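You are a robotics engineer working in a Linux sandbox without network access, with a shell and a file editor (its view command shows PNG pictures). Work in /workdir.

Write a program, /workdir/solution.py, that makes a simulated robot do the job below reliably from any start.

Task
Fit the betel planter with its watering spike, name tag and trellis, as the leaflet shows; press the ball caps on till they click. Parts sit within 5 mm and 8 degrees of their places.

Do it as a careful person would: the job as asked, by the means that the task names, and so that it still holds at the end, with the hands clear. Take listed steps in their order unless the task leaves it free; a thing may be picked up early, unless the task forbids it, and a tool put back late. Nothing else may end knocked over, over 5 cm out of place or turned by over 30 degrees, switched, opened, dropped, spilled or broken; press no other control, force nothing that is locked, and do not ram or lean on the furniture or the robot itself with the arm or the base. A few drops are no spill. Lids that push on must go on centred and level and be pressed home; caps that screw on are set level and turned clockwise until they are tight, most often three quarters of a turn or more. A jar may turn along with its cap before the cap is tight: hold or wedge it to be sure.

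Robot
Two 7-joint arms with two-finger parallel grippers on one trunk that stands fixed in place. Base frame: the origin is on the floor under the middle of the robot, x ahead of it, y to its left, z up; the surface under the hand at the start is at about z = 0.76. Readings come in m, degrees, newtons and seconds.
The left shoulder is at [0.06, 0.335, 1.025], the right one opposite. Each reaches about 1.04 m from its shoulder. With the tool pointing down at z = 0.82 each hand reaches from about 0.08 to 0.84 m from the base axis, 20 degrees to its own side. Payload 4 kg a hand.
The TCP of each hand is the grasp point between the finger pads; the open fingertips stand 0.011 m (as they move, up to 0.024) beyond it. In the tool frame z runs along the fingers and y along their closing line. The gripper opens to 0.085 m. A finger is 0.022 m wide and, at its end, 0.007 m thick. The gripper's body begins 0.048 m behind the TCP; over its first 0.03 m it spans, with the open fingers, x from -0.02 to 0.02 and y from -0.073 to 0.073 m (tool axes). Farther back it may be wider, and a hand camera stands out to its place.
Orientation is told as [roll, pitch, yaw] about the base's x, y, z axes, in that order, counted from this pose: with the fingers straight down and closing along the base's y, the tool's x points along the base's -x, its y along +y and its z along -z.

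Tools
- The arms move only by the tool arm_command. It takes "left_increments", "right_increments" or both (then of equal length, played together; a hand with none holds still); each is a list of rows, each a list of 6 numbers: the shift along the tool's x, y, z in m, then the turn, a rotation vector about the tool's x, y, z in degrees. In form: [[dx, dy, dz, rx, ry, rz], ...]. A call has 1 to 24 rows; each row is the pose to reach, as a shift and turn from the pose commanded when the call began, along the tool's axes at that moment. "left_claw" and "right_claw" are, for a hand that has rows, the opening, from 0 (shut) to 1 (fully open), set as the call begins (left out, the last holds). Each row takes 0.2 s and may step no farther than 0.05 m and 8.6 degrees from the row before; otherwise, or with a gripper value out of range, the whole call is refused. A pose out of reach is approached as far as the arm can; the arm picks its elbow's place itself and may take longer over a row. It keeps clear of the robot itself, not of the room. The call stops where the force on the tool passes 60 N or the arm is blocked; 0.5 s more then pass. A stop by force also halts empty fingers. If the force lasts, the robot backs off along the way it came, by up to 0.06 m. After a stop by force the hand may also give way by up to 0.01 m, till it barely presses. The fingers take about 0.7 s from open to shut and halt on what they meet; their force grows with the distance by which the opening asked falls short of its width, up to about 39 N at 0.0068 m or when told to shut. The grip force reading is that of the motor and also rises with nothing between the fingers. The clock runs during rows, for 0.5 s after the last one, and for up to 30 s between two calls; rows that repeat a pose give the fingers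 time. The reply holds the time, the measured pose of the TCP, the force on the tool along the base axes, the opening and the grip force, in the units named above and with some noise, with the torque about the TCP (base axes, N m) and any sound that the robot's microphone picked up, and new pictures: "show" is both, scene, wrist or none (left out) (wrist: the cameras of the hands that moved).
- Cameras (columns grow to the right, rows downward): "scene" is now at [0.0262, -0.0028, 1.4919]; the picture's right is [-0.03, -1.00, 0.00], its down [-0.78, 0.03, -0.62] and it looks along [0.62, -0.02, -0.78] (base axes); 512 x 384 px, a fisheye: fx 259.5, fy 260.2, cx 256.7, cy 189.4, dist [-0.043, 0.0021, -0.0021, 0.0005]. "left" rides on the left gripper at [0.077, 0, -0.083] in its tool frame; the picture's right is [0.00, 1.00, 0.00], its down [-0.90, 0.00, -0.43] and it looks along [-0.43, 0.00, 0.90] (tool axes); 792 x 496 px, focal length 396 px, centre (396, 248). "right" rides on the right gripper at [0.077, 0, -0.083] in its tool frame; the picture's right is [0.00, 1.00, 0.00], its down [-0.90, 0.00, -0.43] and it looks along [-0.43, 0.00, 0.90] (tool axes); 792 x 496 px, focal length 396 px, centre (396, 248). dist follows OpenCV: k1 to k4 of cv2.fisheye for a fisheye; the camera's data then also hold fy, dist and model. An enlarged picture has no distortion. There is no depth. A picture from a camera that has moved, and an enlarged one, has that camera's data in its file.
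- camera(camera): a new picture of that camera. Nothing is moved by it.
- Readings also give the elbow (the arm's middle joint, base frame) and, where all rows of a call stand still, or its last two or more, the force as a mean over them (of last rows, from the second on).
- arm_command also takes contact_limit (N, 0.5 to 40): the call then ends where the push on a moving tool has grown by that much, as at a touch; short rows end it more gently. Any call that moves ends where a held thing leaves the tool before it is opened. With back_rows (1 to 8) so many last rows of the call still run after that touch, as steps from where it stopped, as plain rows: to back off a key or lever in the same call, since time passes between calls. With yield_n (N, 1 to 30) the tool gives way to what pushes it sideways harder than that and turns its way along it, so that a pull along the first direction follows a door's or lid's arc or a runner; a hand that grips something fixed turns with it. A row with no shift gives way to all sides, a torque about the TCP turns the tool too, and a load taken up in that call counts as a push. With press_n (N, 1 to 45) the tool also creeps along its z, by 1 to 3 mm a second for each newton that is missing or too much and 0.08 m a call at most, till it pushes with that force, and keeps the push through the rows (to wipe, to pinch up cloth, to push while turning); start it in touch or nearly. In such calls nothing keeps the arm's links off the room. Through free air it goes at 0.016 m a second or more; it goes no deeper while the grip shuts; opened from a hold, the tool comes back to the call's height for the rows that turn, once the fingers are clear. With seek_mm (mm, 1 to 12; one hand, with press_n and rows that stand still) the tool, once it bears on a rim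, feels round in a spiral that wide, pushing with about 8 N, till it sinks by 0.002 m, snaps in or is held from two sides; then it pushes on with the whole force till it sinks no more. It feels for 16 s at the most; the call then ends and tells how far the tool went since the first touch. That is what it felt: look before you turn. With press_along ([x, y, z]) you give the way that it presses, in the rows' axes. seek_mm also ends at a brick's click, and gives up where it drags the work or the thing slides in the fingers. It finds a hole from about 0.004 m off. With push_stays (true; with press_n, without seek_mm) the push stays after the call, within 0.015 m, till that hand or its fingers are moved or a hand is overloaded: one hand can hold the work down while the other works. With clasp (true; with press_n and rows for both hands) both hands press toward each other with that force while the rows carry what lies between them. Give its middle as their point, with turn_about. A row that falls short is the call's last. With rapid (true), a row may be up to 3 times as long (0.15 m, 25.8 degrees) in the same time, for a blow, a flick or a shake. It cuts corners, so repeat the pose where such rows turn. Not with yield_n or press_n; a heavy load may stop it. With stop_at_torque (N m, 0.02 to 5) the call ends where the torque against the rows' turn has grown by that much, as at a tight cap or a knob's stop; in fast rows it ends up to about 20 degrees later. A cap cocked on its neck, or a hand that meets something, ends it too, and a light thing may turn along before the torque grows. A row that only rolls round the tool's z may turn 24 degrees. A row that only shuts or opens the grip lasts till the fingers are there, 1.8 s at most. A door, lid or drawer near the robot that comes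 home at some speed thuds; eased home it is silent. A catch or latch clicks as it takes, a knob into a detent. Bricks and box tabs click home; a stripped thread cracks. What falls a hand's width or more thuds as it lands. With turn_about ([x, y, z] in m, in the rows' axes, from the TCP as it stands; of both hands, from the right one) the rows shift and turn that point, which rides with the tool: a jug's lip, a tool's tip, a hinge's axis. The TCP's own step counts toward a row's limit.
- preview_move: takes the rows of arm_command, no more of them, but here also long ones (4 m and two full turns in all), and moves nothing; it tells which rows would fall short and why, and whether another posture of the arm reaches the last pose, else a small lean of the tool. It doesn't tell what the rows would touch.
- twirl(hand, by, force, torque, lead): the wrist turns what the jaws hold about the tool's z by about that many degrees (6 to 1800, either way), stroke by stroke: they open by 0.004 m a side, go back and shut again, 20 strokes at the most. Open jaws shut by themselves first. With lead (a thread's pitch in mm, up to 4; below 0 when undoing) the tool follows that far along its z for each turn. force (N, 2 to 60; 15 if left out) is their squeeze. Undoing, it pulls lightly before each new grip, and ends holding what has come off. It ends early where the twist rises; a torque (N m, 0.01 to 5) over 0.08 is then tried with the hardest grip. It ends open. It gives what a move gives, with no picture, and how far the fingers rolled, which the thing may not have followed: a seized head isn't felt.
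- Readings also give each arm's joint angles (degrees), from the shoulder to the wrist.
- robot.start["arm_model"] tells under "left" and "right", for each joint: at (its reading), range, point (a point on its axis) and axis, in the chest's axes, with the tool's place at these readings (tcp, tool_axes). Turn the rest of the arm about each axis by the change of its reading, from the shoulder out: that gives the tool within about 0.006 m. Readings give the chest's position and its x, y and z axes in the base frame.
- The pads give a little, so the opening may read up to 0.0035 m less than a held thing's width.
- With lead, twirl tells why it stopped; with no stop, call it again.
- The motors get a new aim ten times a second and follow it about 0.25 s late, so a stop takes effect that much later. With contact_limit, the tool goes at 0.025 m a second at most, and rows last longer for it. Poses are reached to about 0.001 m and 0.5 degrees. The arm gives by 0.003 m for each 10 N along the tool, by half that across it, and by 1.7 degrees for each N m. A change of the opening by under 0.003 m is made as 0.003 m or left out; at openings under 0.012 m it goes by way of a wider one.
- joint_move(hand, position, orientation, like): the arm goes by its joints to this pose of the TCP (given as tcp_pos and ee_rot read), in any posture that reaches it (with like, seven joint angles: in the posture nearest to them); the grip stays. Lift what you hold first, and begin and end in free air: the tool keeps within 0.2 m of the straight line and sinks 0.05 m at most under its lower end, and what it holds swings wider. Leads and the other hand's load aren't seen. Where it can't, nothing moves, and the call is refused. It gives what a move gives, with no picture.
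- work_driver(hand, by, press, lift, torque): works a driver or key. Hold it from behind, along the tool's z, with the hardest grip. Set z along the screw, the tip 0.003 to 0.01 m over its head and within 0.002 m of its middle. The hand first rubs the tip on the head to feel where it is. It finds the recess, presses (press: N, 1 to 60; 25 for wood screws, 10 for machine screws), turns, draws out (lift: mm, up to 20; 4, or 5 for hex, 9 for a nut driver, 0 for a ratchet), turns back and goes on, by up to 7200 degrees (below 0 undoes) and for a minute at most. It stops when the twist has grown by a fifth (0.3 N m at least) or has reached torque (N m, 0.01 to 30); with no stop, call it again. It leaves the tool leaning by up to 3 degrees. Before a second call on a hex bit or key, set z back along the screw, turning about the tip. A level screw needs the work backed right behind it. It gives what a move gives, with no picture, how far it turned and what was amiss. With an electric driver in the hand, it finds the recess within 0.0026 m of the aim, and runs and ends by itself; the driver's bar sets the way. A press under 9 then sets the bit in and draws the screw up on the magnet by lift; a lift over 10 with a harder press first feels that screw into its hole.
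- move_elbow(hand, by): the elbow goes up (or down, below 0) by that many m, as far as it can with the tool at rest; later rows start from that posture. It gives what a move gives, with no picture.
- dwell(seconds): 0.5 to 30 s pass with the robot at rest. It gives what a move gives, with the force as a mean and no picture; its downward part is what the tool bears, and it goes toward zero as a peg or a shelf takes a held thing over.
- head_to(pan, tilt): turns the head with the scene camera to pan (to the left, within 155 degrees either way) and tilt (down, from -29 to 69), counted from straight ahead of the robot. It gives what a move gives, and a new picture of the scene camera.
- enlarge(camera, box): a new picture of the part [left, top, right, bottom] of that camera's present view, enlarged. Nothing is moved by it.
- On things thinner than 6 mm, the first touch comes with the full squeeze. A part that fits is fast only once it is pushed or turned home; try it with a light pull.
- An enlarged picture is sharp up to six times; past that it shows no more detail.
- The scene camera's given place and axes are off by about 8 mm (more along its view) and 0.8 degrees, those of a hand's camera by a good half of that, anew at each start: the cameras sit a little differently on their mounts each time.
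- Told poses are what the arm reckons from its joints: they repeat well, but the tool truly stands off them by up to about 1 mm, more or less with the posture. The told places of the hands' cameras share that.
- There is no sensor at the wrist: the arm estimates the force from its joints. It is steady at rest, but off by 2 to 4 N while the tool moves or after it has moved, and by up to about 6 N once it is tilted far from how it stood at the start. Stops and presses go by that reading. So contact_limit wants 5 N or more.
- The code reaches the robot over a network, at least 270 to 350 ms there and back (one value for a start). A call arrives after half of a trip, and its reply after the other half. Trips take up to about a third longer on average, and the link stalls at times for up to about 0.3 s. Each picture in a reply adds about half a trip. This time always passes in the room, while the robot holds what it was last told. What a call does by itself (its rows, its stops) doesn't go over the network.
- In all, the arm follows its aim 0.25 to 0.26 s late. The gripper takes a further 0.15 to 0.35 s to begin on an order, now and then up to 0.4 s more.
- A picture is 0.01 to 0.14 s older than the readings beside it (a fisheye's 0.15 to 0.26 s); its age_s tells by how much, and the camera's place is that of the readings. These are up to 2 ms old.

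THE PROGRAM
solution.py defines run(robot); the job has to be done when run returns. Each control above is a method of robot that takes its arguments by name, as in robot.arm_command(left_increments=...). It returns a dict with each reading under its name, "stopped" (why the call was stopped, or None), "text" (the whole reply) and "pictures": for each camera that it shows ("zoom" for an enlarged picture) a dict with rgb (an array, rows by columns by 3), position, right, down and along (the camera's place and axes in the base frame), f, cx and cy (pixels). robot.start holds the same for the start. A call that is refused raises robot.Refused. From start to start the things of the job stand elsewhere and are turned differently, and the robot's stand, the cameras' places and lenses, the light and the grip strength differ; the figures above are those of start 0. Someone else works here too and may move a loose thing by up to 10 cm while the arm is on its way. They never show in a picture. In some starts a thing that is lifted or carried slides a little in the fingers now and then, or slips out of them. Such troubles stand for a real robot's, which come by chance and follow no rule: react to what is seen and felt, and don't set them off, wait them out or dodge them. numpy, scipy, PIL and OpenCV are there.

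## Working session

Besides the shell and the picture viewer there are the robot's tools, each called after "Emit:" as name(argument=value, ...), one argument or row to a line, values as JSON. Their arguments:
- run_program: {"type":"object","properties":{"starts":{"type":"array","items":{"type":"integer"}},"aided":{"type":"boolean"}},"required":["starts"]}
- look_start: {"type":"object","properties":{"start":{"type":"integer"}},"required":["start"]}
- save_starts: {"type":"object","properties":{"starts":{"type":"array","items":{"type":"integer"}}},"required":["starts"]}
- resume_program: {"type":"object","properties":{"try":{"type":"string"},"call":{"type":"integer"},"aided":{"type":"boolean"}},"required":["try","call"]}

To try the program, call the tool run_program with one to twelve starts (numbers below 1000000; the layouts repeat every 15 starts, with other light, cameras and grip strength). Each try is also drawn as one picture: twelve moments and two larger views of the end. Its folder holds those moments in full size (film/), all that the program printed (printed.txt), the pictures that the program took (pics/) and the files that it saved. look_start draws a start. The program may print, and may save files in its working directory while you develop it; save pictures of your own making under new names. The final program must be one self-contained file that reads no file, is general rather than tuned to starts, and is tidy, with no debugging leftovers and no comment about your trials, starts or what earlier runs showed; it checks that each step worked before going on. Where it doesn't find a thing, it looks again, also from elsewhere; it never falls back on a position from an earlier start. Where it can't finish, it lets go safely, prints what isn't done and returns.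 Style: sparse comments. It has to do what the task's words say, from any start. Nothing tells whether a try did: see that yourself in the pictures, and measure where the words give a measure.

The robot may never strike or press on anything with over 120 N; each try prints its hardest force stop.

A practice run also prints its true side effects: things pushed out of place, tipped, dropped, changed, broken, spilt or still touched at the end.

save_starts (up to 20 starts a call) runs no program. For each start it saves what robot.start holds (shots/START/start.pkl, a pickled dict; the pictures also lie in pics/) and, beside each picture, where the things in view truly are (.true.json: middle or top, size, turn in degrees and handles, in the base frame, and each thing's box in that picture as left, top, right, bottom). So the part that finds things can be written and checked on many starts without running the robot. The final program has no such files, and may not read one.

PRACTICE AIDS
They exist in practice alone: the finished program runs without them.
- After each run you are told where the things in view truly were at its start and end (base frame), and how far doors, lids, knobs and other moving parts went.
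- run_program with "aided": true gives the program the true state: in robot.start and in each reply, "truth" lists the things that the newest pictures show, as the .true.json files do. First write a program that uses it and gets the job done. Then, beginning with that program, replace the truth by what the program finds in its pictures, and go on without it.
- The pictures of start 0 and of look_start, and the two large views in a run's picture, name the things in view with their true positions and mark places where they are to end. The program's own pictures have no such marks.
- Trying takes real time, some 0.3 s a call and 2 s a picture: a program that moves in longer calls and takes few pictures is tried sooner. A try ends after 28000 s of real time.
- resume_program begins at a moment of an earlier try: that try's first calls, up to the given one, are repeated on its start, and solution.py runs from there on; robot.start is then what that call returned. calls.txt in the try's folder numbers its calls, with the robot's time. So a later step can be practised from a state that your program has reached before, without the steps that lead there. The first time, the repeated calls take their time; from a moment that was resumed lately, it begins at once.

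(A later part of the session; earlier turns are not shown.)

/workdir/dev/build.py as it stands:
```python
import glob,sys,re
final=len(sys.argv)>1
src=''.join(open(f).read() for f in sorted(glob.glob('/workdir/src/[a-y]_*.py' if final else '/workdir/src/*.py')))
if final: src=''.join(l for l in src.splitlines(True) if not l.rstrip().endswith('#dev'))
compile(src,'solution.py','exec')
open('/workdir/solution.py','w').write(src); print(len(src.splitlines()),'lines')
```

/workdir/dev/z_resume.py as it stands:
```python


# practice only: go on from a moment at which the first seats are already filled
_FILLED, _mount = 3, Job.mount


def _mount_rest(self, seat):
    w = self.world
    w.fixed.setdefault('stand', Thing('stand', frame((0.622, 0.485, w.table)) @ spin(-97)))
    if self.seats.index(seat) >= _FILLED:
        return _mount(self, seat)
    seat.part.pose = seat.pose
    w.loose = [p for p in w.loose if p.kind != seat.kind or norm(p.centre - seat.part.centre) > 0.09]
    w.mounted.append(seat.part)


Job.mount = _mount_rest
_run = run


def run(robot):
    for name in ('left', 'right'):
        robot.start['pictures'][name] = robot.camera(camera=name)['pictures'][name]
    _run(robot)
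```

```bash
cd /workdir && cat src/d_arm.py; ls runs | tail -30; sed -n 295,335p runs/041_start1030/calls.txt | cut -c1-200
```

```text
# ---------------------------------------------------------------- the arms

FULLY_OPEN = 0.085
BRUSH = -2 * MM  # room that is accepted as a last resort


def ways(poses, backs, ups):
    """For each pose: itself drawn back along the tool by each of backs, then raised by each of ups."""
    return np.stack([poses @ offset(z=-b / MM) for b in backs] + [shifted(poses, UP * u) for u in ups], 1)


class Hold:
    """A part between the pads: grip is its pose in the hand as last seen, anchor as it was known best."""

    def __init__(self, kind, grip, width):
        self.kind, self.grip, self.anchor, self.width = kind, grip, grip, width

    def part(self, hand):
        return Thing(self.kind, hand @ self.grip)


class Chain:
    """One arm's joints, evaluated for many postures at once."""

    SEEDS = np.radians([[0, 30, -30, 85, 10, 65, roll] for roll in (-110, 0, 110)]
                       + [[0, 50, -30, 90, 30, -50, roll] for roll in (-90, 90)]
                       + [[0, 60, -70, 90, *wrist, roll] for wrist in ((100, 60), (-80, -60)) for roll in (-90, 90)])

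    def __init__(self, start, name):
        model, chest = start['arm_model'][name], frame(start['chest position'], np.array(start['chest axes']).T)
        self.side = 1 if name == 'left' else -1
        self.at, (self.low, self.high) = np.radians(model['at']), np.radians(model['range']).T
        self.point, self.axis = apply(chest, model['point']), unit(np.array(model['axis']) @ chest[:3, :3].T)
        self.tool = chest @ frame(model['tcp'], Rotation.from_matrix(np.array(model['tool_axes']).T).as_matrix())
        self.wrist = apply(inv(self.tool), self.point[5])
        self.span = norm(self.point[3] - self.point[1]) + norm(self.point[5] - self.point[3])
        self.skew = cross(np.eye(3)[None], self.axis[:, None])

    def forward(self, q):
        """The tool's poses, and each joint's point and axis."""
        R, t, points, axes = np.tile(np.eye(3), (len(q), 1, 1)), np.zeros((len(q), 3)), [], []
        for a, point, axis, K in zip((q - self.at).T[..., None, None], self.point, self.axis, self.skew):
            points.append(R @ point + t)
            axes.append(R @ axis)
            R = R @ (np.eye(3) + np.sin(a) * K + (1 - np.cos(a)) * (K @ K))
            t = points[-1] - R @ point
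        T = np.tile(np.eye(4), (len(q), 1, 1))
        T[:, :3, :3], T[:, :3, 3] = R, t
        return T @ self.tool, np.stack(points, 1), np.stack(axes, 1)

    def solve(self, goals, q, steps, comfort=0.0):
        """Postures for the goals from q on, and their degrees to spare (below zero if out of reach).

        With comfort, the spare joint is used to keep off the joints' ends and the elbow up.
        """
        for i in range(steps + 1):
            T, P, A = self.forward(q)
            e = np.c_[goals[:, :3, 3] - T[:, :3, 3], 0.3 * rotvec(goals[:, :3, :3] @ T[:, :3, :3].swapaxes(1, 2))]
            spare = np.minimum(q - self.low, self.high - q)
            if i == steps:
                spare[:, 3] = np.minimum(spare[:, 3], q[:, 3] - 0.3)
                return q, np.where(norm(e) < MM, spare.min(1) / DEG, -90)
            J = np.concatenate([cross(A, T[:, None, :3, 3] - P), 0.3 * A], 2).swapaxes(1, 2)
            weighted = np.clip(spare / 0.15, 0.03, 1)[..., None] * J.swapaxes(1, 2)
            inverse = weighted @ np.linalg.inv(J @ weighted + 3e-4 * np.eye(6))
            dq = inverse @ (e / np.maximum(norm(e) / 0.15, 1)[:, None])[..., None]
            if comfort and i < steps - 4:
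                wish = np.exp((self.low - q) / 0.3) - np.exp((q - self.high) / 0.3)
                wish[:, :3] += cross(A[:, :3], P[:, 3:4] - P[:, :3]) @ [0, 0.3 * self.side, 0.6]
                dq += comfort * (np.eye(7) - inverse @ J) @ wish[..., None]
            q = np.clip(q + dq[..., 0].clip(-0.5, 0.5), self.low, self.high)

    def within_reach(self, goals):
        return norm(goals[..., :3, :3] @ self.wrist + goals[..., :3, 3] - self.point[1]) < self.span

    def by_head(self, q):
        """True for postures with the elbow swung in toward the head."""
        return self.forward(q)[1][:, 3, 1] * self.side < 0.08

    def easiest(self, goals):
        n = len(self.SEEDS)
        q, spare = self.solve(np.repeat(goals, n, 0), np.tile(self.SEEDS, (len(goals), 1)), 26, 0.4)
        strain = np.abs(q - self.SEEDS[1]) @ [2, 2, 2, 0, 5, 2, 1] - np.minimum(spare, 22) + 15 * self.by_head(q)
        return q.reshape(-1, n, 7)[np.arange(len(goals)), strain.reshape(-1, n).argmin(1)]


class Arm:
    def __init__(self, robot, name, world):
        self.robot, self.name, self.world, self.reply = robot, name, world, robot.start
        self.chain, self.aim = Chain(robot.start, name), self.pose
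        self.camera = Camera(robot.start['pictures'][name], self.pose)
        self.hold, self.sounds = None, ''

    @property
    def pose(self):
        R = Rotation.from_euler('xyz', self.reply[self.name + '_ee_rot'], degrees=True).as_matrix()
        return frame(self.reply[self.name + '_tcp_pos'], R @ FINGERS_DOWN)

    @property
    def q(self):
        return np.radians(self.reply[self.name + '_joint angles'])

    @property
    def gap(self):
        return float(np.clip(self.reply[self.name + '_finger_gap'], 0, FULLY_OPEN))

    def view_from(self, hand, picture=None):
        view = View(self.camera, hand, self.gap, picture)
        if self.hold:
            view.held = [self.hold.part(hand)]
        return view

    def call(self, control, **arguments):
        try:
            reply = getattr(self.robot, control)(**arguments)
        except self.robot.Refused as refusal:
            raise NoWay(f'{control} was refused: {refusal}') from refusal
        self.sounds += ''.join(line for line in reply['text'].splitlines() if 'heard' in line)
        return reply

    def command(self, rows, **options):
        self.reply = self.call('arm_command', **{self.name + '_increments': rows}, **options)

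    def look(self):
        picture = self.call('camera', camera=self.name)['pictures'][self.name]
        return self.view_from(told_pose(picture) @ inv(self.camera.on_hand), picture)

    def jaws(self, gap):
        self.command([[0] * 6], **{self.name + '_claw': float(min(gap / FULLY_OPEN, 1))})

    def press_down(self, force):
        self.command([[0] * 6] * 7, press_n=force, press_along=(-self.pose[2, :3]).tolist())
        self.aim = self.pose
        return self.reply['stopped']

    def line(self, *goals, step=0.03, **options):
        """Straight moves through the goals; returns why they were stopped, if they were."""
        poses = []
        for a, b in zip((self.aim, *goals), goals):
            n = 1 + int(max(norm(b[:3, 3] - a[:3, 3]) / step, angle(a, b) / 5))
            turned = rotvec(a[:3, :3].T @ b[:3, :3])
            poses += [frame(a[:3, 3] + s * (b - a)[:3, 3], a[:3, :3] @ turn(s * turned)) for s in np.arange(1, n + 1) / n]
        for i in range(0, len(poses), 24):
            moves = inv(self.aim) @ np.array(poses[i:i + 24])
            self.command(np.c_[moves[:, :3, 3], rotvec(moves[:, :3, :3]) / DEG].tolist(), **options)
            self.aim = poses[i:i + 24][-1]
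            stopped = self.reply['stopped'] or ('out of reach' in self.reply['text'] and 'out of reach')
            if stopped:
                log('stopped', stopped[:60], (self.pose - self.aim)[:3, 3] / MM, self.reply[self.name + '_force'])  #dev
                self.aim = self.pose
                return stopped
        return None

    def move(self, *goals, **options):
        stopped = self.line(*goals, **options)
        if stopped:
            raise Failed(f'the {self.name} arm was stopped: {stopped}')

    @property
    def balls(self):
        load = [self.hold.part(np.eye(4)).surface] if self.hold else []
        return np.vstack([hand_balls(self.gap), *(np.c_[P, np.full(len(P), MM)] for P in load)])

    def forearm_room(self, q):
        joints = self.chain.forward(q)[1]
        P = joints[:, 3:4] + (joints[:, 5:6] - joints[:, 3:4]) * np.linspace(0, 1, 6)[:, None]
        return clearance(P, 0.06, self.world.things, self.world.table).min(1)

    def postures(self, ways, room):
        """Cost and joint angles for working along each way: a row of nearby poses with that much room."""
        cost, q = np.full(len(ways), np.inf), np.zeros((len(ways), 7))
        free, n = np.flatnonzero((room > BRUSH) & self.chain.within_reach(ways).all(1)), ways.shape[1]
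        if len(free):
            q[free] = self.chain.easiest(ways[free, 0])
            along, spare = self.chain.solve(ways[free].reshape(-1, 4, 4), np.repeat(q[free], n, 0), 10, 0.2)
            spare = np.where(self.forearm_room(along) > 0.01, spare, -90).reshape(-1, n).min(1)
            cramped = (np.maximum(10 - room[free] / MM, 0) / 7) ** 2 + 9 * (room[free] < 0.8 * MM)
            strained = (np.maximum(30 - spare, 0) / 18) ** 2 + 4 * self.chain.by_head(q[free])
            cost[free] = np.where(spare > 3, cramped + strained, np.inf)
        return cost, q

    def posture(self, goal, near):
        return self.chain.solve(goal[None], near[None], 12, 0.2)[0][0]

    def hops(self, a, b, stride):
        """Postures from a to b, so close together that the tool goes nearly straight between them."""
        start, middle, end = self.chain.forward(np.linspace(a, b, 3))[0][:, :3, 3]
        bulge = norm(middle - (start + end) / 2)
        return np.linspace(a, b, 2 + int(max(np.abs(b - a).max() / (stride * DEG), np.sqrt(bulge / 0.02))))[1:]

    def travel(self, goal, q):
        """Goes by the joints to the pose goal in posture q, by a way that touches nothing."""
        for margin, stride in ((0.025, 70), (0.014, 30), (0.006, 15)):
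            corners = self.route(q, margin)
            if corners is None:
                continue
            way = np.vstack([self.hops(a, b, stride) for a, b in zip(corners, corners[1:])])
            log('travel', self.name, round(margin / MM), len(corners) - 1, len(way), ((q - self.q) / DEG).round(), (q / DEG).round())  #dev
            try:
                for pose, posture in zip([*self.chain.forward(way)[0][:-1], goal], way):
                    self.hop(pose, posture)
                return
            except NoWay:
                log('REFUSED', (self.q / DEG).round(), (posture / DEG).round())  #dev
                if np.abs(q - self.q).max() < 20 * DEG:
                    return self.move(goal)
        raise NoWay(f'the {self.name} arm has no free way')

    def hop(self, goal, q):
        self.reply = self.call('joint_move', hand=self.name, position=goal[:3, 3].tolist(),
                               orientation=roll_pitch_yaw(goal[:3, :3] @ FINGERS_DOWN), like=(q / DEG).tolist())
        self.aim = self.pose if self.reply['stopped'] else goal
        if np.abs(self.q - q).max() > 12 * DEG: log('POSTURE OFF', ((self.q - q) / DEG).round(), (q / DEG).round())  #dev
        if self.reply['stopped']:
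            raise Failed(f'the {self.name} arm was stopped: {self.reply["stopped"]}')

    def route(self, goal, margin):
        """The postures at the corners of the shortest way to the posture goal that keeps this margin, if any."""
        ends, balls = np.array([self.q, goal]), self.balls

        def room(q):
            T = self.chain.forward(q)[0]
            return np.minimum(self.world.room(T, balls), self.forearm_room(q)), T[:, :3, 3]

        def free(a, b):
            free_room, places = room(np.linspace(a, b, 3 + int(np.abs(b - a).max() / (1.5 * DEG))))
            needed = np.minimum(end_room - 2 * MM + 0.2 * norm(places[:, None] - end_places), margin).min(1)
            over_table = not self.hold or places[:, 0].min() > min(end_places[:, 0].min(), 0.5) - 0.08
            return over_table and (free_room > needed).all()

        end_room, end_places = room(ends)
        if free(*ends):
            return ends
        lifts = [(x, 0, z) for z in (0, 0.05, 0.1, 0.17, 0.25, 0.33) for x in (0, -0.09, -0.2)]
        mids = np.repeat(np.vstack([np.linspace(*ends, 4), self.chain.SEEDS[:3]]), len(lifts), 0)
        goals = shifted(self.chain.forward(mids)[0], np.tile(lifts, (7, 1)))
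        backed = ways(self.chain.forward(ends)[0], (0.05, 0.1, 0.16), ()).reshape(-1, 4, 4)
        vias, spare = self.chain.solve(np.vstack([goals, backed]), np.vstack([mids, np.repeat(ends, 3, 0)]), 12, 0.2)
        via_room, places = room(vias)
        nodes = np.vstack([ends, vias[(spare > 0) & (via_room > 0.01) & (places[:, 0] > 0.25) & ~self.chain.by_head(vias)]])
        length = np.abs(nodes[:, None] - nodes).max(2) + 0.2 * norm(nodes[:, None] - nodes) + 0.2
        is_free = functools.cache(lambda a, b: free(nodes[a], nodes[b]))
        while True:
            total, after = dijkstra(length, indices=1, return_predecessors=True)
            if np.isinf(total[0]) or is_free.cache_info().currsize > 400:
                return None
            path = [0]
            while path[-1] != 1:
                path.append(after[path[-1]])
            blocked = next((leg for leg in zip(path, path[1:]) if not is_free(*sorted(leg))), None)
            if blocked is None:
                return nodes[path]
            length[blocked] = length[blocked[::-1]] = np.inf

    def visit(self, goals, penalty=0.0):
        """Travels to the best of the poses that it can get to; False if there is none."""
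        goals = np.array(goals)
        cost, q = self.postures(goals[:, None], self.world.room(goals, self.balls) - 0.012)
        cost += penalty + 0.2 * np.abs(q - self.q).max(1)
        for i in np.argsort(cost)[:3]:
            if np.isfinite(cost[i]):
                with contextlib.suppress(NoWay):
                    self.travel(goals[i], q[i])
                    return True
        return False


037_start1012
037_start1013
037_start1014
037_start1015
037_start1016
037_start1017
037_start1018
037_start1019
037_start1020
037_start1021
037_start1022
037_start1023
038_start1016
039_start1016
040_start1004
041_start1024
041_start1025
041_start1026
041_start1027
041_start1028
041_start1029
041_start1030
041_start1031
041_start1032
041_start1033
041_start1034
041_start1035
042_start1027
043_start1027
044_start1027
295 645.7 s arm_command
296 647.1 s arm_command
297 648.6 s arm_command
298 650.0 s arm_command
299 653.8 s joint_move
300 657.3 s joint_move
301 661.1 s joint_move
302 661.6 s camera
303 664.0 s joint_move
304 666.2 s joint_move
305 666.5 s camera
306 669.7 s joint_move
307 672.7 s joint_move
308 673.0 s camera
309 675.5 s arm_command
310 677.8 s joint_move
311 680.0 s joint_move
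312 680.3 s camera
313 684.8 s joint_move
314 685.0 s camera
315 687.8 s joint_move
316 690.3 s joint_move
317 690.6 s camera
318 693.8 s joint_move
319 696.8 s joint_move
320 697.1 s camera
321 700.9 s joint_move
322 704.5 s joint_move
323 704.8 s camera
324 708.3 s joint_move
325 710.6 s joint_move
326 712.9 s joint_move
327 714.7 s arm_command
328 717.8 s joint_move
329 720.0 s joint_move
330 720.4 s camera
331 724.7 s joint_move
332 725.0 s camera
333 727.7 s joint_move
334 730.4 s joint_move
335 730.7 s camera
```

```bash
cd /workdir && for r in 042 043 044; do echo "== $r"; ls -la --time-style=full-iso runs/${r}_start1027 | head -20; wc -l runs/${r}_start1027/calls.txt; tail -5 runs/${r}_start1027/printed.txt | cut -c1-250; done; ls -la --time-style=full-iso solution.py src; diff solution.py /tmp/final041.py | wc -l
```

```text
== 042
total 1496
drwxr-xr-x   4 agent agent    4096 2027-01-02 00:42:02.231712959 +0000 .
drwxr-xr-x 173 agent agent    4096 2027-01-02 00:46:21.347723888 +0000 ..
-rw-r--r--   1 agent agent    2033 1970-01-01 00:00:00.000000000 +0000 calls.txt
drwxr-xr-x   2 agent agent    4096 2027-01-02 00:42:02.223712959 +0000 film
-rw-r--r--   1 agent agent 1500550 1970-01-01 00:00:00.000000000 +0000 film.png
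drwxr-xr-x   2 agent agent    4096 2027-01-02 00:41:37.234187637 +0000 pics
-rw-r--r--   1 agent agent    2189 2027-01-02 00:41:37.247711905 +0000 printed.txt
-rw-r--r--   1 agent agent     924 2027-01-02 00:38:28.215012160 +0000 solution.py
98 runs/042_start1027/calls.txt
{'name': 'name tag', 'centre': [0.551, 0.057, 0.88], 'yaw': -139.0, 'tilt': 7}
go -16 {} 217.2 [0.5383, 0.0467, 0.9468] [0.1, 9.9, -138.7] [0.8, -1.8, -1.4] [0.28, 0.11, -0.01] 0.0039 
go 30 {'contact_limit': 6} 220.3 [0.5385, 0.0463, 0.9352] [0.1, 9.9, -138.7] [0.1, -0.8, 0.2] [0.04, 0.04, 0.02] 0.0039 stopped in row 11 (right hand): the force on the tool changed by as much as was asked; the
{'name': 'betel planter', 'centre': [0.6, 0.056, 0.854], 'yaw': -139.0, 'tilt': 0}
{'name': 'name tag', 'centre': [0.551, 0.057, 0.88], 'yaw': -139.0, 'tilt': 7}
== 043
total 1452
drwxr-xr-x   4 agent agent    4096 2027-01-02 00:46:10.959723450 +0000 .
drwxr-xr-x 173 agent agent    4096 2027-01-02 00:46:21.347723888 +0000 ..
-rw-r--r--   1 agent agent    1492 1970-01-01 00:00:00.000000000 +0000 calls.txt
drwxr-xr-x   2 agent agent    4096 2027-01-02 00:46:10.947723450 +0000 film
-rw-r--r--   1 agent agent 1457942 1970-01-01 00:00:00.000000000 +0000 film.png
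drwxr-xr-x   2 agent agent    4096 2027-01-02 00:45:45.635132587 +0000 pics
-rw-r--r--   1 agent agent     142 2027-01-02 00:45:45.675722384 +0000 printed.txt
-rw-r--r--   1 agent agent     318 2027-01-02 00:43:23.998437911 +0000 solution.py
73 runs/043_start1027/calls.txt
182.7 [0.617, -0.3358, 0.8556] [0.1, 10.0, -93.2] 0.0039 34.7
{'name': 'name tag', 'centre': [0.618, -0.316, 0.807], 'yaw': -93.0, 'tilt': 0}
== 044
total 1060
drwxr-xr-x   4 agent agent    4096 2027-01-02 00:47:02.443725622 +0000 .
drwxr-xr-x 173 agent agent    4096 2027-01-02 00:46:21.347723888 +0000 ..
-rw-r--r--   1 agent agent    1622 1970-01-01 00:00:00.000000000 +0000 calls.txt
drwxr-xr-x   2 agent agent    4096 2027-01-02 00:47:02.427725621 +0000 film
-rw-r--r--   1 agent agent 1055383 1970-01-01 00:00:00.000000000 +0000 film.png
drwxr-xr-x   2 agent agent    4096 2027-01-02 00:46:40.836851731 +0000 pics
-rw-r--r--   1 agent agent     142 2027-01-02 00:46:40.887724712 +0000 printed.txt
-rw-r--r--   1 agent agent     318 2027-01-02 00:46:21.360360660 +0000 solution.py
79 runs/044_start1027/calls.txt
196.5 [0.501, -0.0329, 0.9452] [0.1, 9.9, -138.7] 0.0039 34.6
{'name': 'name tag', 'centre': [0.516, -0.02, 0.896], 'yaw': -139.0, 'tilt': 0}
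-rw-r--r-- 1 agent agent 88121 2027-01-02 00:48:16.076900931 +0000 solution.py

src:
total 116
drwxr-xr-x  2 agent agent  4096 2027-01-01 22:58:41.223451411 +0000 .
drwxr-xr-x 15 agent agent  4096 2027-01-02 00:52:05.751738415 +0000 ..
-rw-r--r--  1 agent agent  2187 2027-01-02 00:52:05.774673024 +0000 a_geometry.py
-rw-r--r--  1 agent agent 12918 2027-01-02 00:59:12.076955999 +0000 b_shapes.py
-rw-r--r--  1 agent agent 19594 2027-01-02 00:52:05.778297947 +0000 c_vision.py
-rw-r--r--  1 agent agent 13769 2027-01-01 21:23:11.499747918 +0000 d_arm.py
-rw-r--r--  1 agent agent 45406 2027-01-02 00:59:12.077934480 +0000 e_job.py
-rw-r--r--  1 agent agent  2181 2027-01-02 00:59:12.078329940 +0000 z_dev.py
0
```

```bash
cd /workdir && sed -e 's/_FILLED, _mount = 3/_FILLED, _mount = 6/' -e 's/(0.622, 0.485, w.table)) @ spin(-97)/(0.559, 0.344, w.table)) @ spin(-89)/' dev/z_resume.py > src/zz_resume.py && python dev/build.py && rm src/zz_resume.py && tail -22 solution.py; ls runs/041_start1030/pics | sed -n 100,140p | tr '\n' ' '
```

```text
1892 lines
# practice only: go on from a moment at which the first seats are already filled
_FILLED, _mount = 6, Job.mount


def _mount_rest(self, seat):
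    w = self.world
    w.fixed.setdefault('stand', Thing('stand', frame((0.559, 0.344, w.table)) @ spin(-89)))
    if self.seats.index(seat) >= _FILLED:
        return _mount(self, seat)
    seat.part.pose = seat.pose
    w.loose = [p for p in w.loose if p.kind != seat.kind or norm(p.centre - seat.part.centre) > 0.09]
    w.mounted.append(seat.part)


Job.mount = _mount_rest
_run = run


def run(robot):
    for name in ('left', 'right'):
        robot.start['pictures'][name] = robot.camera(camera=name)['pictures'][name]
    _run(robot)
138_left.png 140_left.json 140_left.png 142_left.json 142_left.png 149_left.json 149_left.png 151_left.json 151_left.png 153_left.json 153_left.png 159_left.json 159_left.png 164_left.json 164_left.png 166_left.json 166_left.png 169_left.json 169_left.png 180_left.json 180_left.png 183_left.json 183_left.png 187_left.json 187_left.png 191_left.json 191_left.png 193_left.json 193_left.png 208_left.json 208_left.png 212_left.json 212_left.png 215_left.json 215_left.png 218_left.json 218_left.png 221_left.json 221_left.png 223_left.json 223_left.png 
```

Emit:
resume_program(
  try="041_start1030",
  call=305,
)

```text
start 1030: the program ran to its end; ended at 995 s after 88 calls; force stops 0; side effects: none; picture: runs/045_start1030/film.png
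truly, at the start (base frame, m): betel planter middle [0.653, 0.004, 0.854], turned 39.0 degrees; long cane middle [0.618, 0.43, 0.839], turned -89.0 degrees; rung middle [0.521, -0.349, 0.782], turned -93.0 degrees; short cane middle [0.528, 0.429, 0.812], turned -89.0 degrees; long cane middle [0.619, 0.345, 0.839], turned -89.0 degrees; rung middle [0.581, -0.351, 0.782], turned -93.0 degrees; short cane middle [0.529, 0.344, 0.812], turned -89.0 degrees; watering spike middle [0.689, -0.415, 0.802], turned -93.0 degrees; name tag middle [0.653, -0.415, 0.807], turned -93.0 degrees; ball cap middle [0.484, 0.446, 0.78], turned -97.0 degrees; ball cap middle [0.567, 0.215, 0.78], turned 108.0 degrees; cane board middle [0.559, 0.344, 0.775], turned -89.0 degrees
truly, at the end (base frame, m): betel planter middle [0.653, 0.004, 0.854], turned 39.0 degrees; long cane middle [0.595, -0.044, 0.922], turned -41.0 degrees; rung middle [0.521, -0.349, 0.782], turned -93.0 degrees; short cane middle [0.772, 0.308, 0.768], turned -131.0 degrees; long cane middle [0.711, 0.051, 0.921], turned -109.0 degrees; rung middle [0.653, 0.004, 0.964], turned -141.0 degrees; short cane middle [0.712, 0.052, 1.012], turned -65.0 degrees; ball cap middle [0.485, 0.445, 0.78], turned -37.0 degrees; ball cap middle [0.569, 0.215, 0.78], turned 52.0 degrees
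Not finished: the short cane cannot be reached. Not fitted: short cane, rung, cap, cap.
```

```bash
cd /workdir && ls runs | tail -3 && ls runs/045_start1030 && cut -c1-220 runs/045_start1030/log.txt | tail -60
```

```text
043_start1027
044_start1027
045_start1030
calls.pkl
calls.txt
film
film.png
log.txt
pics
printed.txt
shots.pkl
solution.py
[  0     0s] travel right 25 1 1 [-8.  0. -9. -0.  0. -0.  0.] [-58.   1. -12.  95.   1.  78. -10.]
[  2   671s] travel left 25 1 1 [ -2.  -7.  15.  -3.  -8.  31. -48.] [-20.  21.  -8.  72.   7.  84. -59.]
[  4   674s] travel left 25 1 1 [-12.  -1. -21.   9.   1. -28.  62.] [-30.  20. -27.  82.   7.  56.   4.]
[  6   679s] travel left 25 1 2 [-46.  -6. -56.  47. -13. -60.  18.] [-76.  14. -82. 129.  -7.  -5.  23.]
[  9   684s] travel left 25 1 2 [ 92.  12.  62. -57.  28.  68. -59.] [ 16.  26. -20.  72.  24.  64. -39.]
[ 12   691s] travel left 25 1 2 [-15.   9.   1. -14. -18.  23. 102.] [  2.  35. -18.  58.   6.  87.  63.]
[ 15   699s] travel left 25 1 3 [-60. -33.   6.  37.  -5.  -8. -72.] [-58.   1. -12.  95.   1.  78. -10.]
[ 19   708s] travel right 25 1 2 [ 30.  20.  -4. -23.   6.   6. -49.] [-20.  21.  -8.  72.   7.  84. -58.]
[ 22   712s] travel right 25 1 1 [-12.  -1. -20.   9.   0. -28.  63.] [-30.  20. -27.  82.   7.  56.   4.]
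[ 24   717s] travel right 25 1 2 [-46.  -6. -57.  47. -13. -60.  18.] [-76.  14. -82. 129.  -7.  -5.  23.]
[ 27   723s] travel right 25 1 2 [ 92.  12.  62. -57.  29.  68. -61.] [ 16.  26. -20.  72.  24.  64. -39.]
[ 30   729s] travel right 25 1 2 [-14.   9.   1. -14. -18.  24. 102.] [  2.  35. -18.  58.   6.  87.  63.]
[ 33   737s] calibration [ 0.09 -4.87  2.35 -0.56  1.23  3.98 -0.52 -3.02  2.37 -2.    1.57  4.11  5.8 ] 0.34 33
[ 33   737s] find planter
[ 33   737s] travel right 25 1 3 [  29.   -9.  -10.   26.   48.  -25. -143.] [ 30.  26. -29.  83.  54.  62. -81.]
[ 37   754s] travel right 25 1 1 [-16.   6.   1. -20. -33.   0.  66.] [ 15.  32. -26.  63.  20.  62. -14.]
[ 39   758s] travel right 25 1 1 [-38.  -3. -24.  24. -23. -20.  55.] [-23.  29. -50.  86.  -3.  42.  41.]
[ 41   763s] find planter 0.44 [653.5   5.7 818.1] t0
[ 41   763s] find rack 0.77 [ 590.6 -350.3  782.7] t0
[ 41   763s] find rung 0.43 [ 523.5 -291.7  785.3] t0
[ 41   763s] find long cane
[ 41   763s] find short cane 0.64 [730.6 377.9 768.3] t90
[ 41   763s] find tag 0.53 [700.5   0.8 844.7] t0
[ 41   763s] find spike
[ 41   763s] find cap 0.85 [568.8 217.4 779.5] t96 0.71 [485.  449.7 777.9] t96
[ 41   763s] leaflet [0.82 0.03 0.76] [ 0.89  0.   -0.45]
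[ 41   763s] dishes [0.86 0.41 0.76] 0.138 [ 0.81 -0.58  0.76] 0.084
[ 41   763s] BEST left -10.58 [ 0.17 -0.03 -0.98]
[ 41   763s] SHOVE short cane [0.73 0.38 0.77] [0.71 0.43 0.79] [0.69 0.35 0.79] [ 0.17 -0.03 -0.98]
[ 41   763s] travel right 25 1 3 [-34. -28.  38.   9.   4.  36. -50.] [-58.   1. -12.  95.   1.  78. -10.]
[ 45   801s] travel left 25 1 2 [ 31.  49. -16. -28.  17. -22. -71.] [-23.  50. -24.  68.  19.  56. -81.]
[ 51   820s] travel left 25 1 2 [-44. -16. -36.  19. -16. -15. 129.] [-59.  33. -59.  94.   4.  36.  39.]
[ 54   828s] travel left 25 1 2 [ 43.  -6.  35. -16.  13.  15. -51.] [-16.  27. -23.  77.  16.  51. -11.]
[ 57   834s] travel left 25 1 2 [ 17.  -4.  -2.  17.  40.   1. -73.] [  0.  23. -26.  94.  56.  53. -85.]
[ 60   840s] find rung
[ 60   840s] find short cane 0.69 [743.  346.6 766.7] t90
[ 60   840s] BEST left -7.59 [ 0.47 -0.33 -0.82]
[ 60   840s] SHOVE short cane [0.74 0.35 0.77] [0.7  0.41 0.79] [0.72 0.33 0.79] [ 0.47 -0.33 -0.82]
[ 61   872s] travel left 25 1 2 [-46.  26. -11.  -2. -60. -28.  13.] [-46.  50. -38.  92.  -4.  25. -72.]
[ 67   890s] travel left 25 1 2 [-18. -16. -21.  -5.  12.  19. 116.] [-51.  33. -53.  90.   1.  37.  41.]
[ 70   898s] travel left 25 1 1 [ 39.  -3.  30. -18.  16.  17. -52.] [-12.  30. -23.  72.  17.  53. -11.]
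[ 72   902s] travel left 25 1 2 [ 15.  -4.  -3.  18.  40.   0. -73.] [  3.  26. -26.  90.  56.  54. -83.]
[ 75   908s] find rung
[ 75   908s] find short cane 0.70 [772.6 308.8 769.1] t90
[ 75   908s] BEST left inf [ 0.37  0.44 -0.82]
[ 75   908s] FAILED the short cane cannot be reached
[ 75   908s] travel left 25 1 2 [-51.   9. -26.  -4. -54. -14. 123.] [-45.  34. -48.  85.  -1.  38.  42.]
[ 78   947s] travel left 25 1 1 [ 35.  -1.  25. -19.  18.  17. -53.] [-10.  33. -22.  66.  17.  56. -11.]
[ 80   951s] travel left 25 1 2 [ 54.  -4.  59.  21.  -3. -16. -41.] [ 45.  29.  39.  87.  12.  39. -50.]
[ 83   956s] find rung
[ 83   956s] BEST left inf [ 0.37  0.44 -0.82]
[ 83   956s] FAILED the short cane cannot be reached
[ 83   956s] travel left 25 1 3 [-103.  -28.  -51.    9.  -12.   39.   41.] [-58.   1. -12.  95.   1.  78. -10.]
```

View /workdir/runs/045_start1030/film.png

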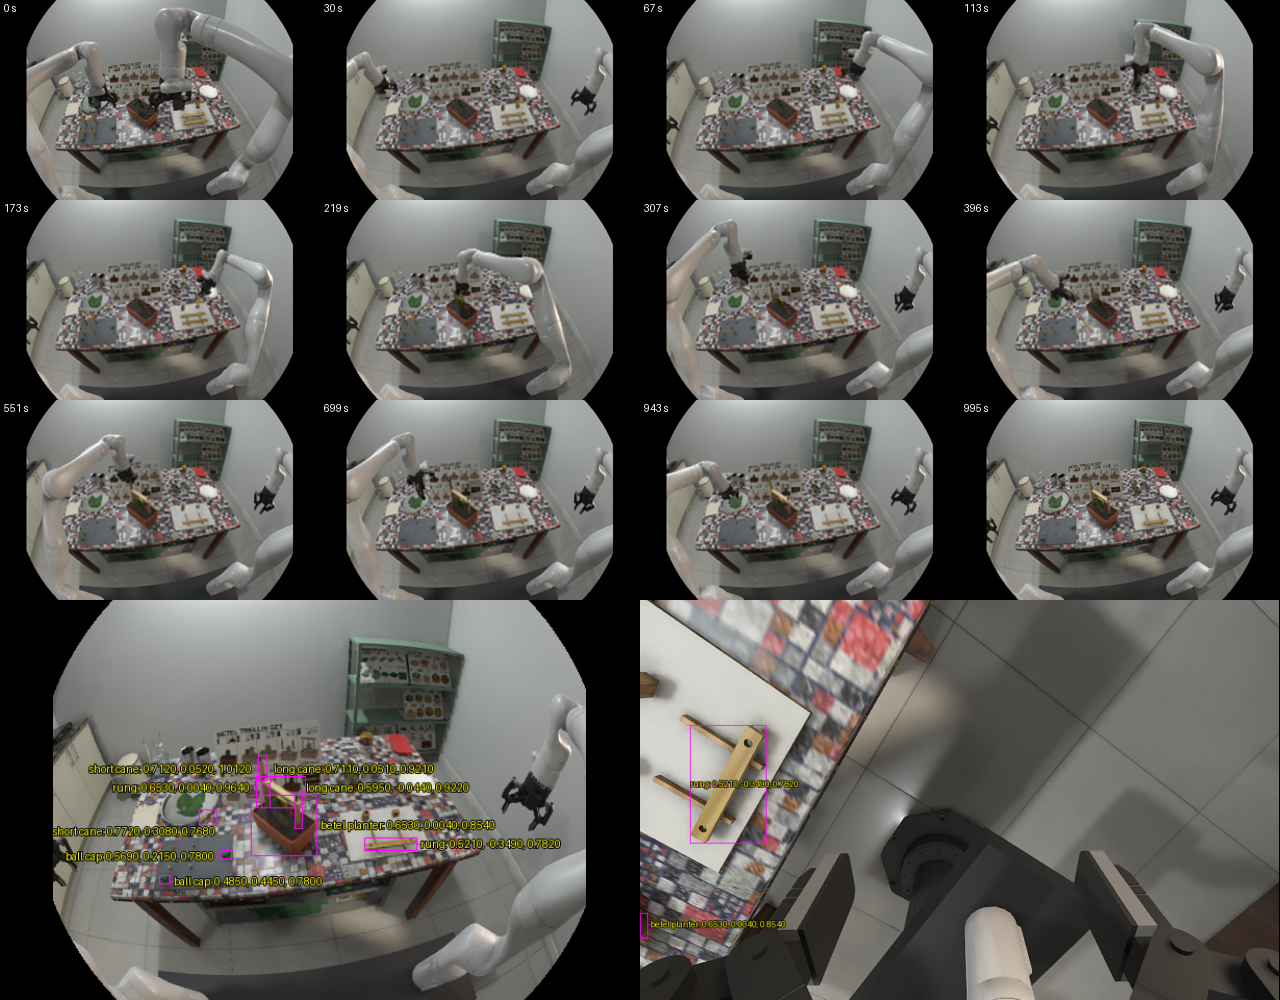

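```bash
cd /workdir && ls runs/045_start1030/pics | grep png | tail -22 | tr '\n' ' '; echo; sed -n 345,395p runs/045_start1030/calls.txt | tr '\n' ';'; cat dev/mont.py; cat src/z_dev.py | head -60
```

```text
355_left.png 357_left.png 360_left.png 363_left.png 367_left.png 374_right.png 376_right.png 379_right.png 382_right.png 386_right.png 390_right.png 392_right.png 394_right.png 408_left.png 411_left.png 415_left.png 426_left.png 428_left.png 431_left.png 435_left.png 437_left.png 440_left.png 
345 758.4 s joint_move;346 758.8 s camera;347 762.8 s joint_move;348 763.1 s camera;349 795.3 s joint_move;350 797.1 s joint_move;351 799.0 s joint_move;352 801.0 s arm_command;353 803.9 s joint_move;354 806.8 s joint_move;355 811.0 s arm_command;356 816.0 s arm_command;357 818.0 s arm_command;358 819.8 s arm_command;359 824.2 s joint_move;360 828.4 s joint_move;361 828.7 s camera;362 831.2 s joint_move;363 833.5 s joint_move;364 833.8 s camera;365 836.8 s joint_move;366 839.8 s joint_move;367 840.0 s camera;368 871.8 s arm_command;369 874.4 s joint_move;370 877.1 s joint_move;371 881.1 s arm_command;372 886.1 s arm_command;373 888.1 s arm_command;374 889.7 s arm_command;375 893.8 s joint_move;376 897.8 s joint_move;377 898.0 s camera;378 901.9 s joint_move;379 902.2 s camera;380 905.2 s joint_move;381 908.1 s joint_move;382 908.4 s camera;383 942.7 s joint_move;384 946.9 s joint_move;385 947.2 s camera;386 951.0 s joint_move;387 951.4 s camera;388 953.9 s joint_move;389 956.2 s joint_move;390 956.6 s camera;391 989.3 s joint_move;392 991.8 s joint_move;393 994.4 s joint_move;import sys
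from PIL import Image, ImageDraw
import numpy as np
def mont(files, out, cols=2, scale=1.0, rot=False):
    ims=[Image.open(f).convert('RGB') for f in files]
    if rot: ims=[i.rotate(180) for i in ims]
    ims=[i.resize((int(i.width*scale),int(i.height*scale)),Image.LANCZOS) for i in ims]
    w=max(i.width for i in ims); h=max(i.height for i in ims)
    rows=(len(ims)+cols-1)//cols
    M=Image.new('RGB',(w*cols,h*rows))
    for k,(i,f) in enumerate(zip(ims,files)):
        ImageDraw.Draw(i).text((3,3),'/'.join(f.split('/')[-3:]),fill=(255,255,0))
        M.paste(i,((k%cols)*w,(k//cols)*h))
    M.save(out)
if __name__=='__main__':
    out,cols,scale,rot=sys.argv[1],int(sys.argv[2]),float(sys.argv[3]),int(sys.argv[4])
    mont(sys.argv[5:],out,cols,scale,rot)


import time as _time, pickle as _pickle, os as _os
np.set_printoptions(precision=2, suppress=True, linewidth=200)
_LOG = {'t': 0, 'n': 0, 'f': None, 'pic': {}, 'shots': 0, 'start': _time.time()}


def log(*a):
    if _LOG['f'] is None:
        _LOG['f'] = open('log.txt', 'w')
    a = [round(float(x), 2) if isinstance(x, (float, np.floating)) else x for x in a]
    print(f"[{_LOG['n']:3d} {_LOG['t']:5.0f}s]", *a, file=_LOG['f'], flush=True)


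def shot(view, things, others, name, **extra):
    _LOG['shots'] += 1
    c = view.camera
    with open('shots.pkl', 'ab') as f:
        _pickle.dump(dict(**extra, name=name, call=_LOG['n'], pic=view.serial, hand=view.hand, on_hand=c.on_hand, mount=c.mount, white=c.white,
                          f=view.f, middle=view.middle, fingers=view.fingers, things=[(t.kind, t.pose) for t in things],
                          held=[(t.kind, t.pose) for t in view.held if t not in things],
                          others=[(t.kind, t.pose) for t in others if t not in things and t.kind != 'dish']), f)


_look = Arm.look


def _logged_look(self):
    view = _look(self)
    n = _LOG['pic'][self.name] = _LOG['pic'].get(self.name, 0) + 1
    view.serial = (self.name, n)
    shot(view, [], self.world.solids, 'look')
    return view


Arm.look = _logged_look


class Logged:
    def __init__(self, robot):
        self.robot, self.start, self.Refused, self.time, self.truth = robot, robot.start, robot.Refused, 0, {}

    def __getattr__(self, name):
        def call(**kw):
            _LOG['n'] += 1
            r = getattr(self.robot, name)(**kw)
            self.time = _LOG['t'] = r.get('time', _LOG['t'])
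            for line in r.get('text', '').split('\n'):
                if 'heard' in line:
                    log('  ', line)
            if r.get('truth'):
                with open('truth.pkl', 'ab') as f:
                    _pickle.dump((_LOG['n'], r['truth']), f)
            with open('calls.pkl', 'ab') as f:
                _pickle.dump((_LOG['n'], name, {k: v for k, v in kw.items() if 'increments' not in k}, {k: v for k, v in r.items() if k not in ('pictures', 'truth')}), f)
            return r
        return call
```

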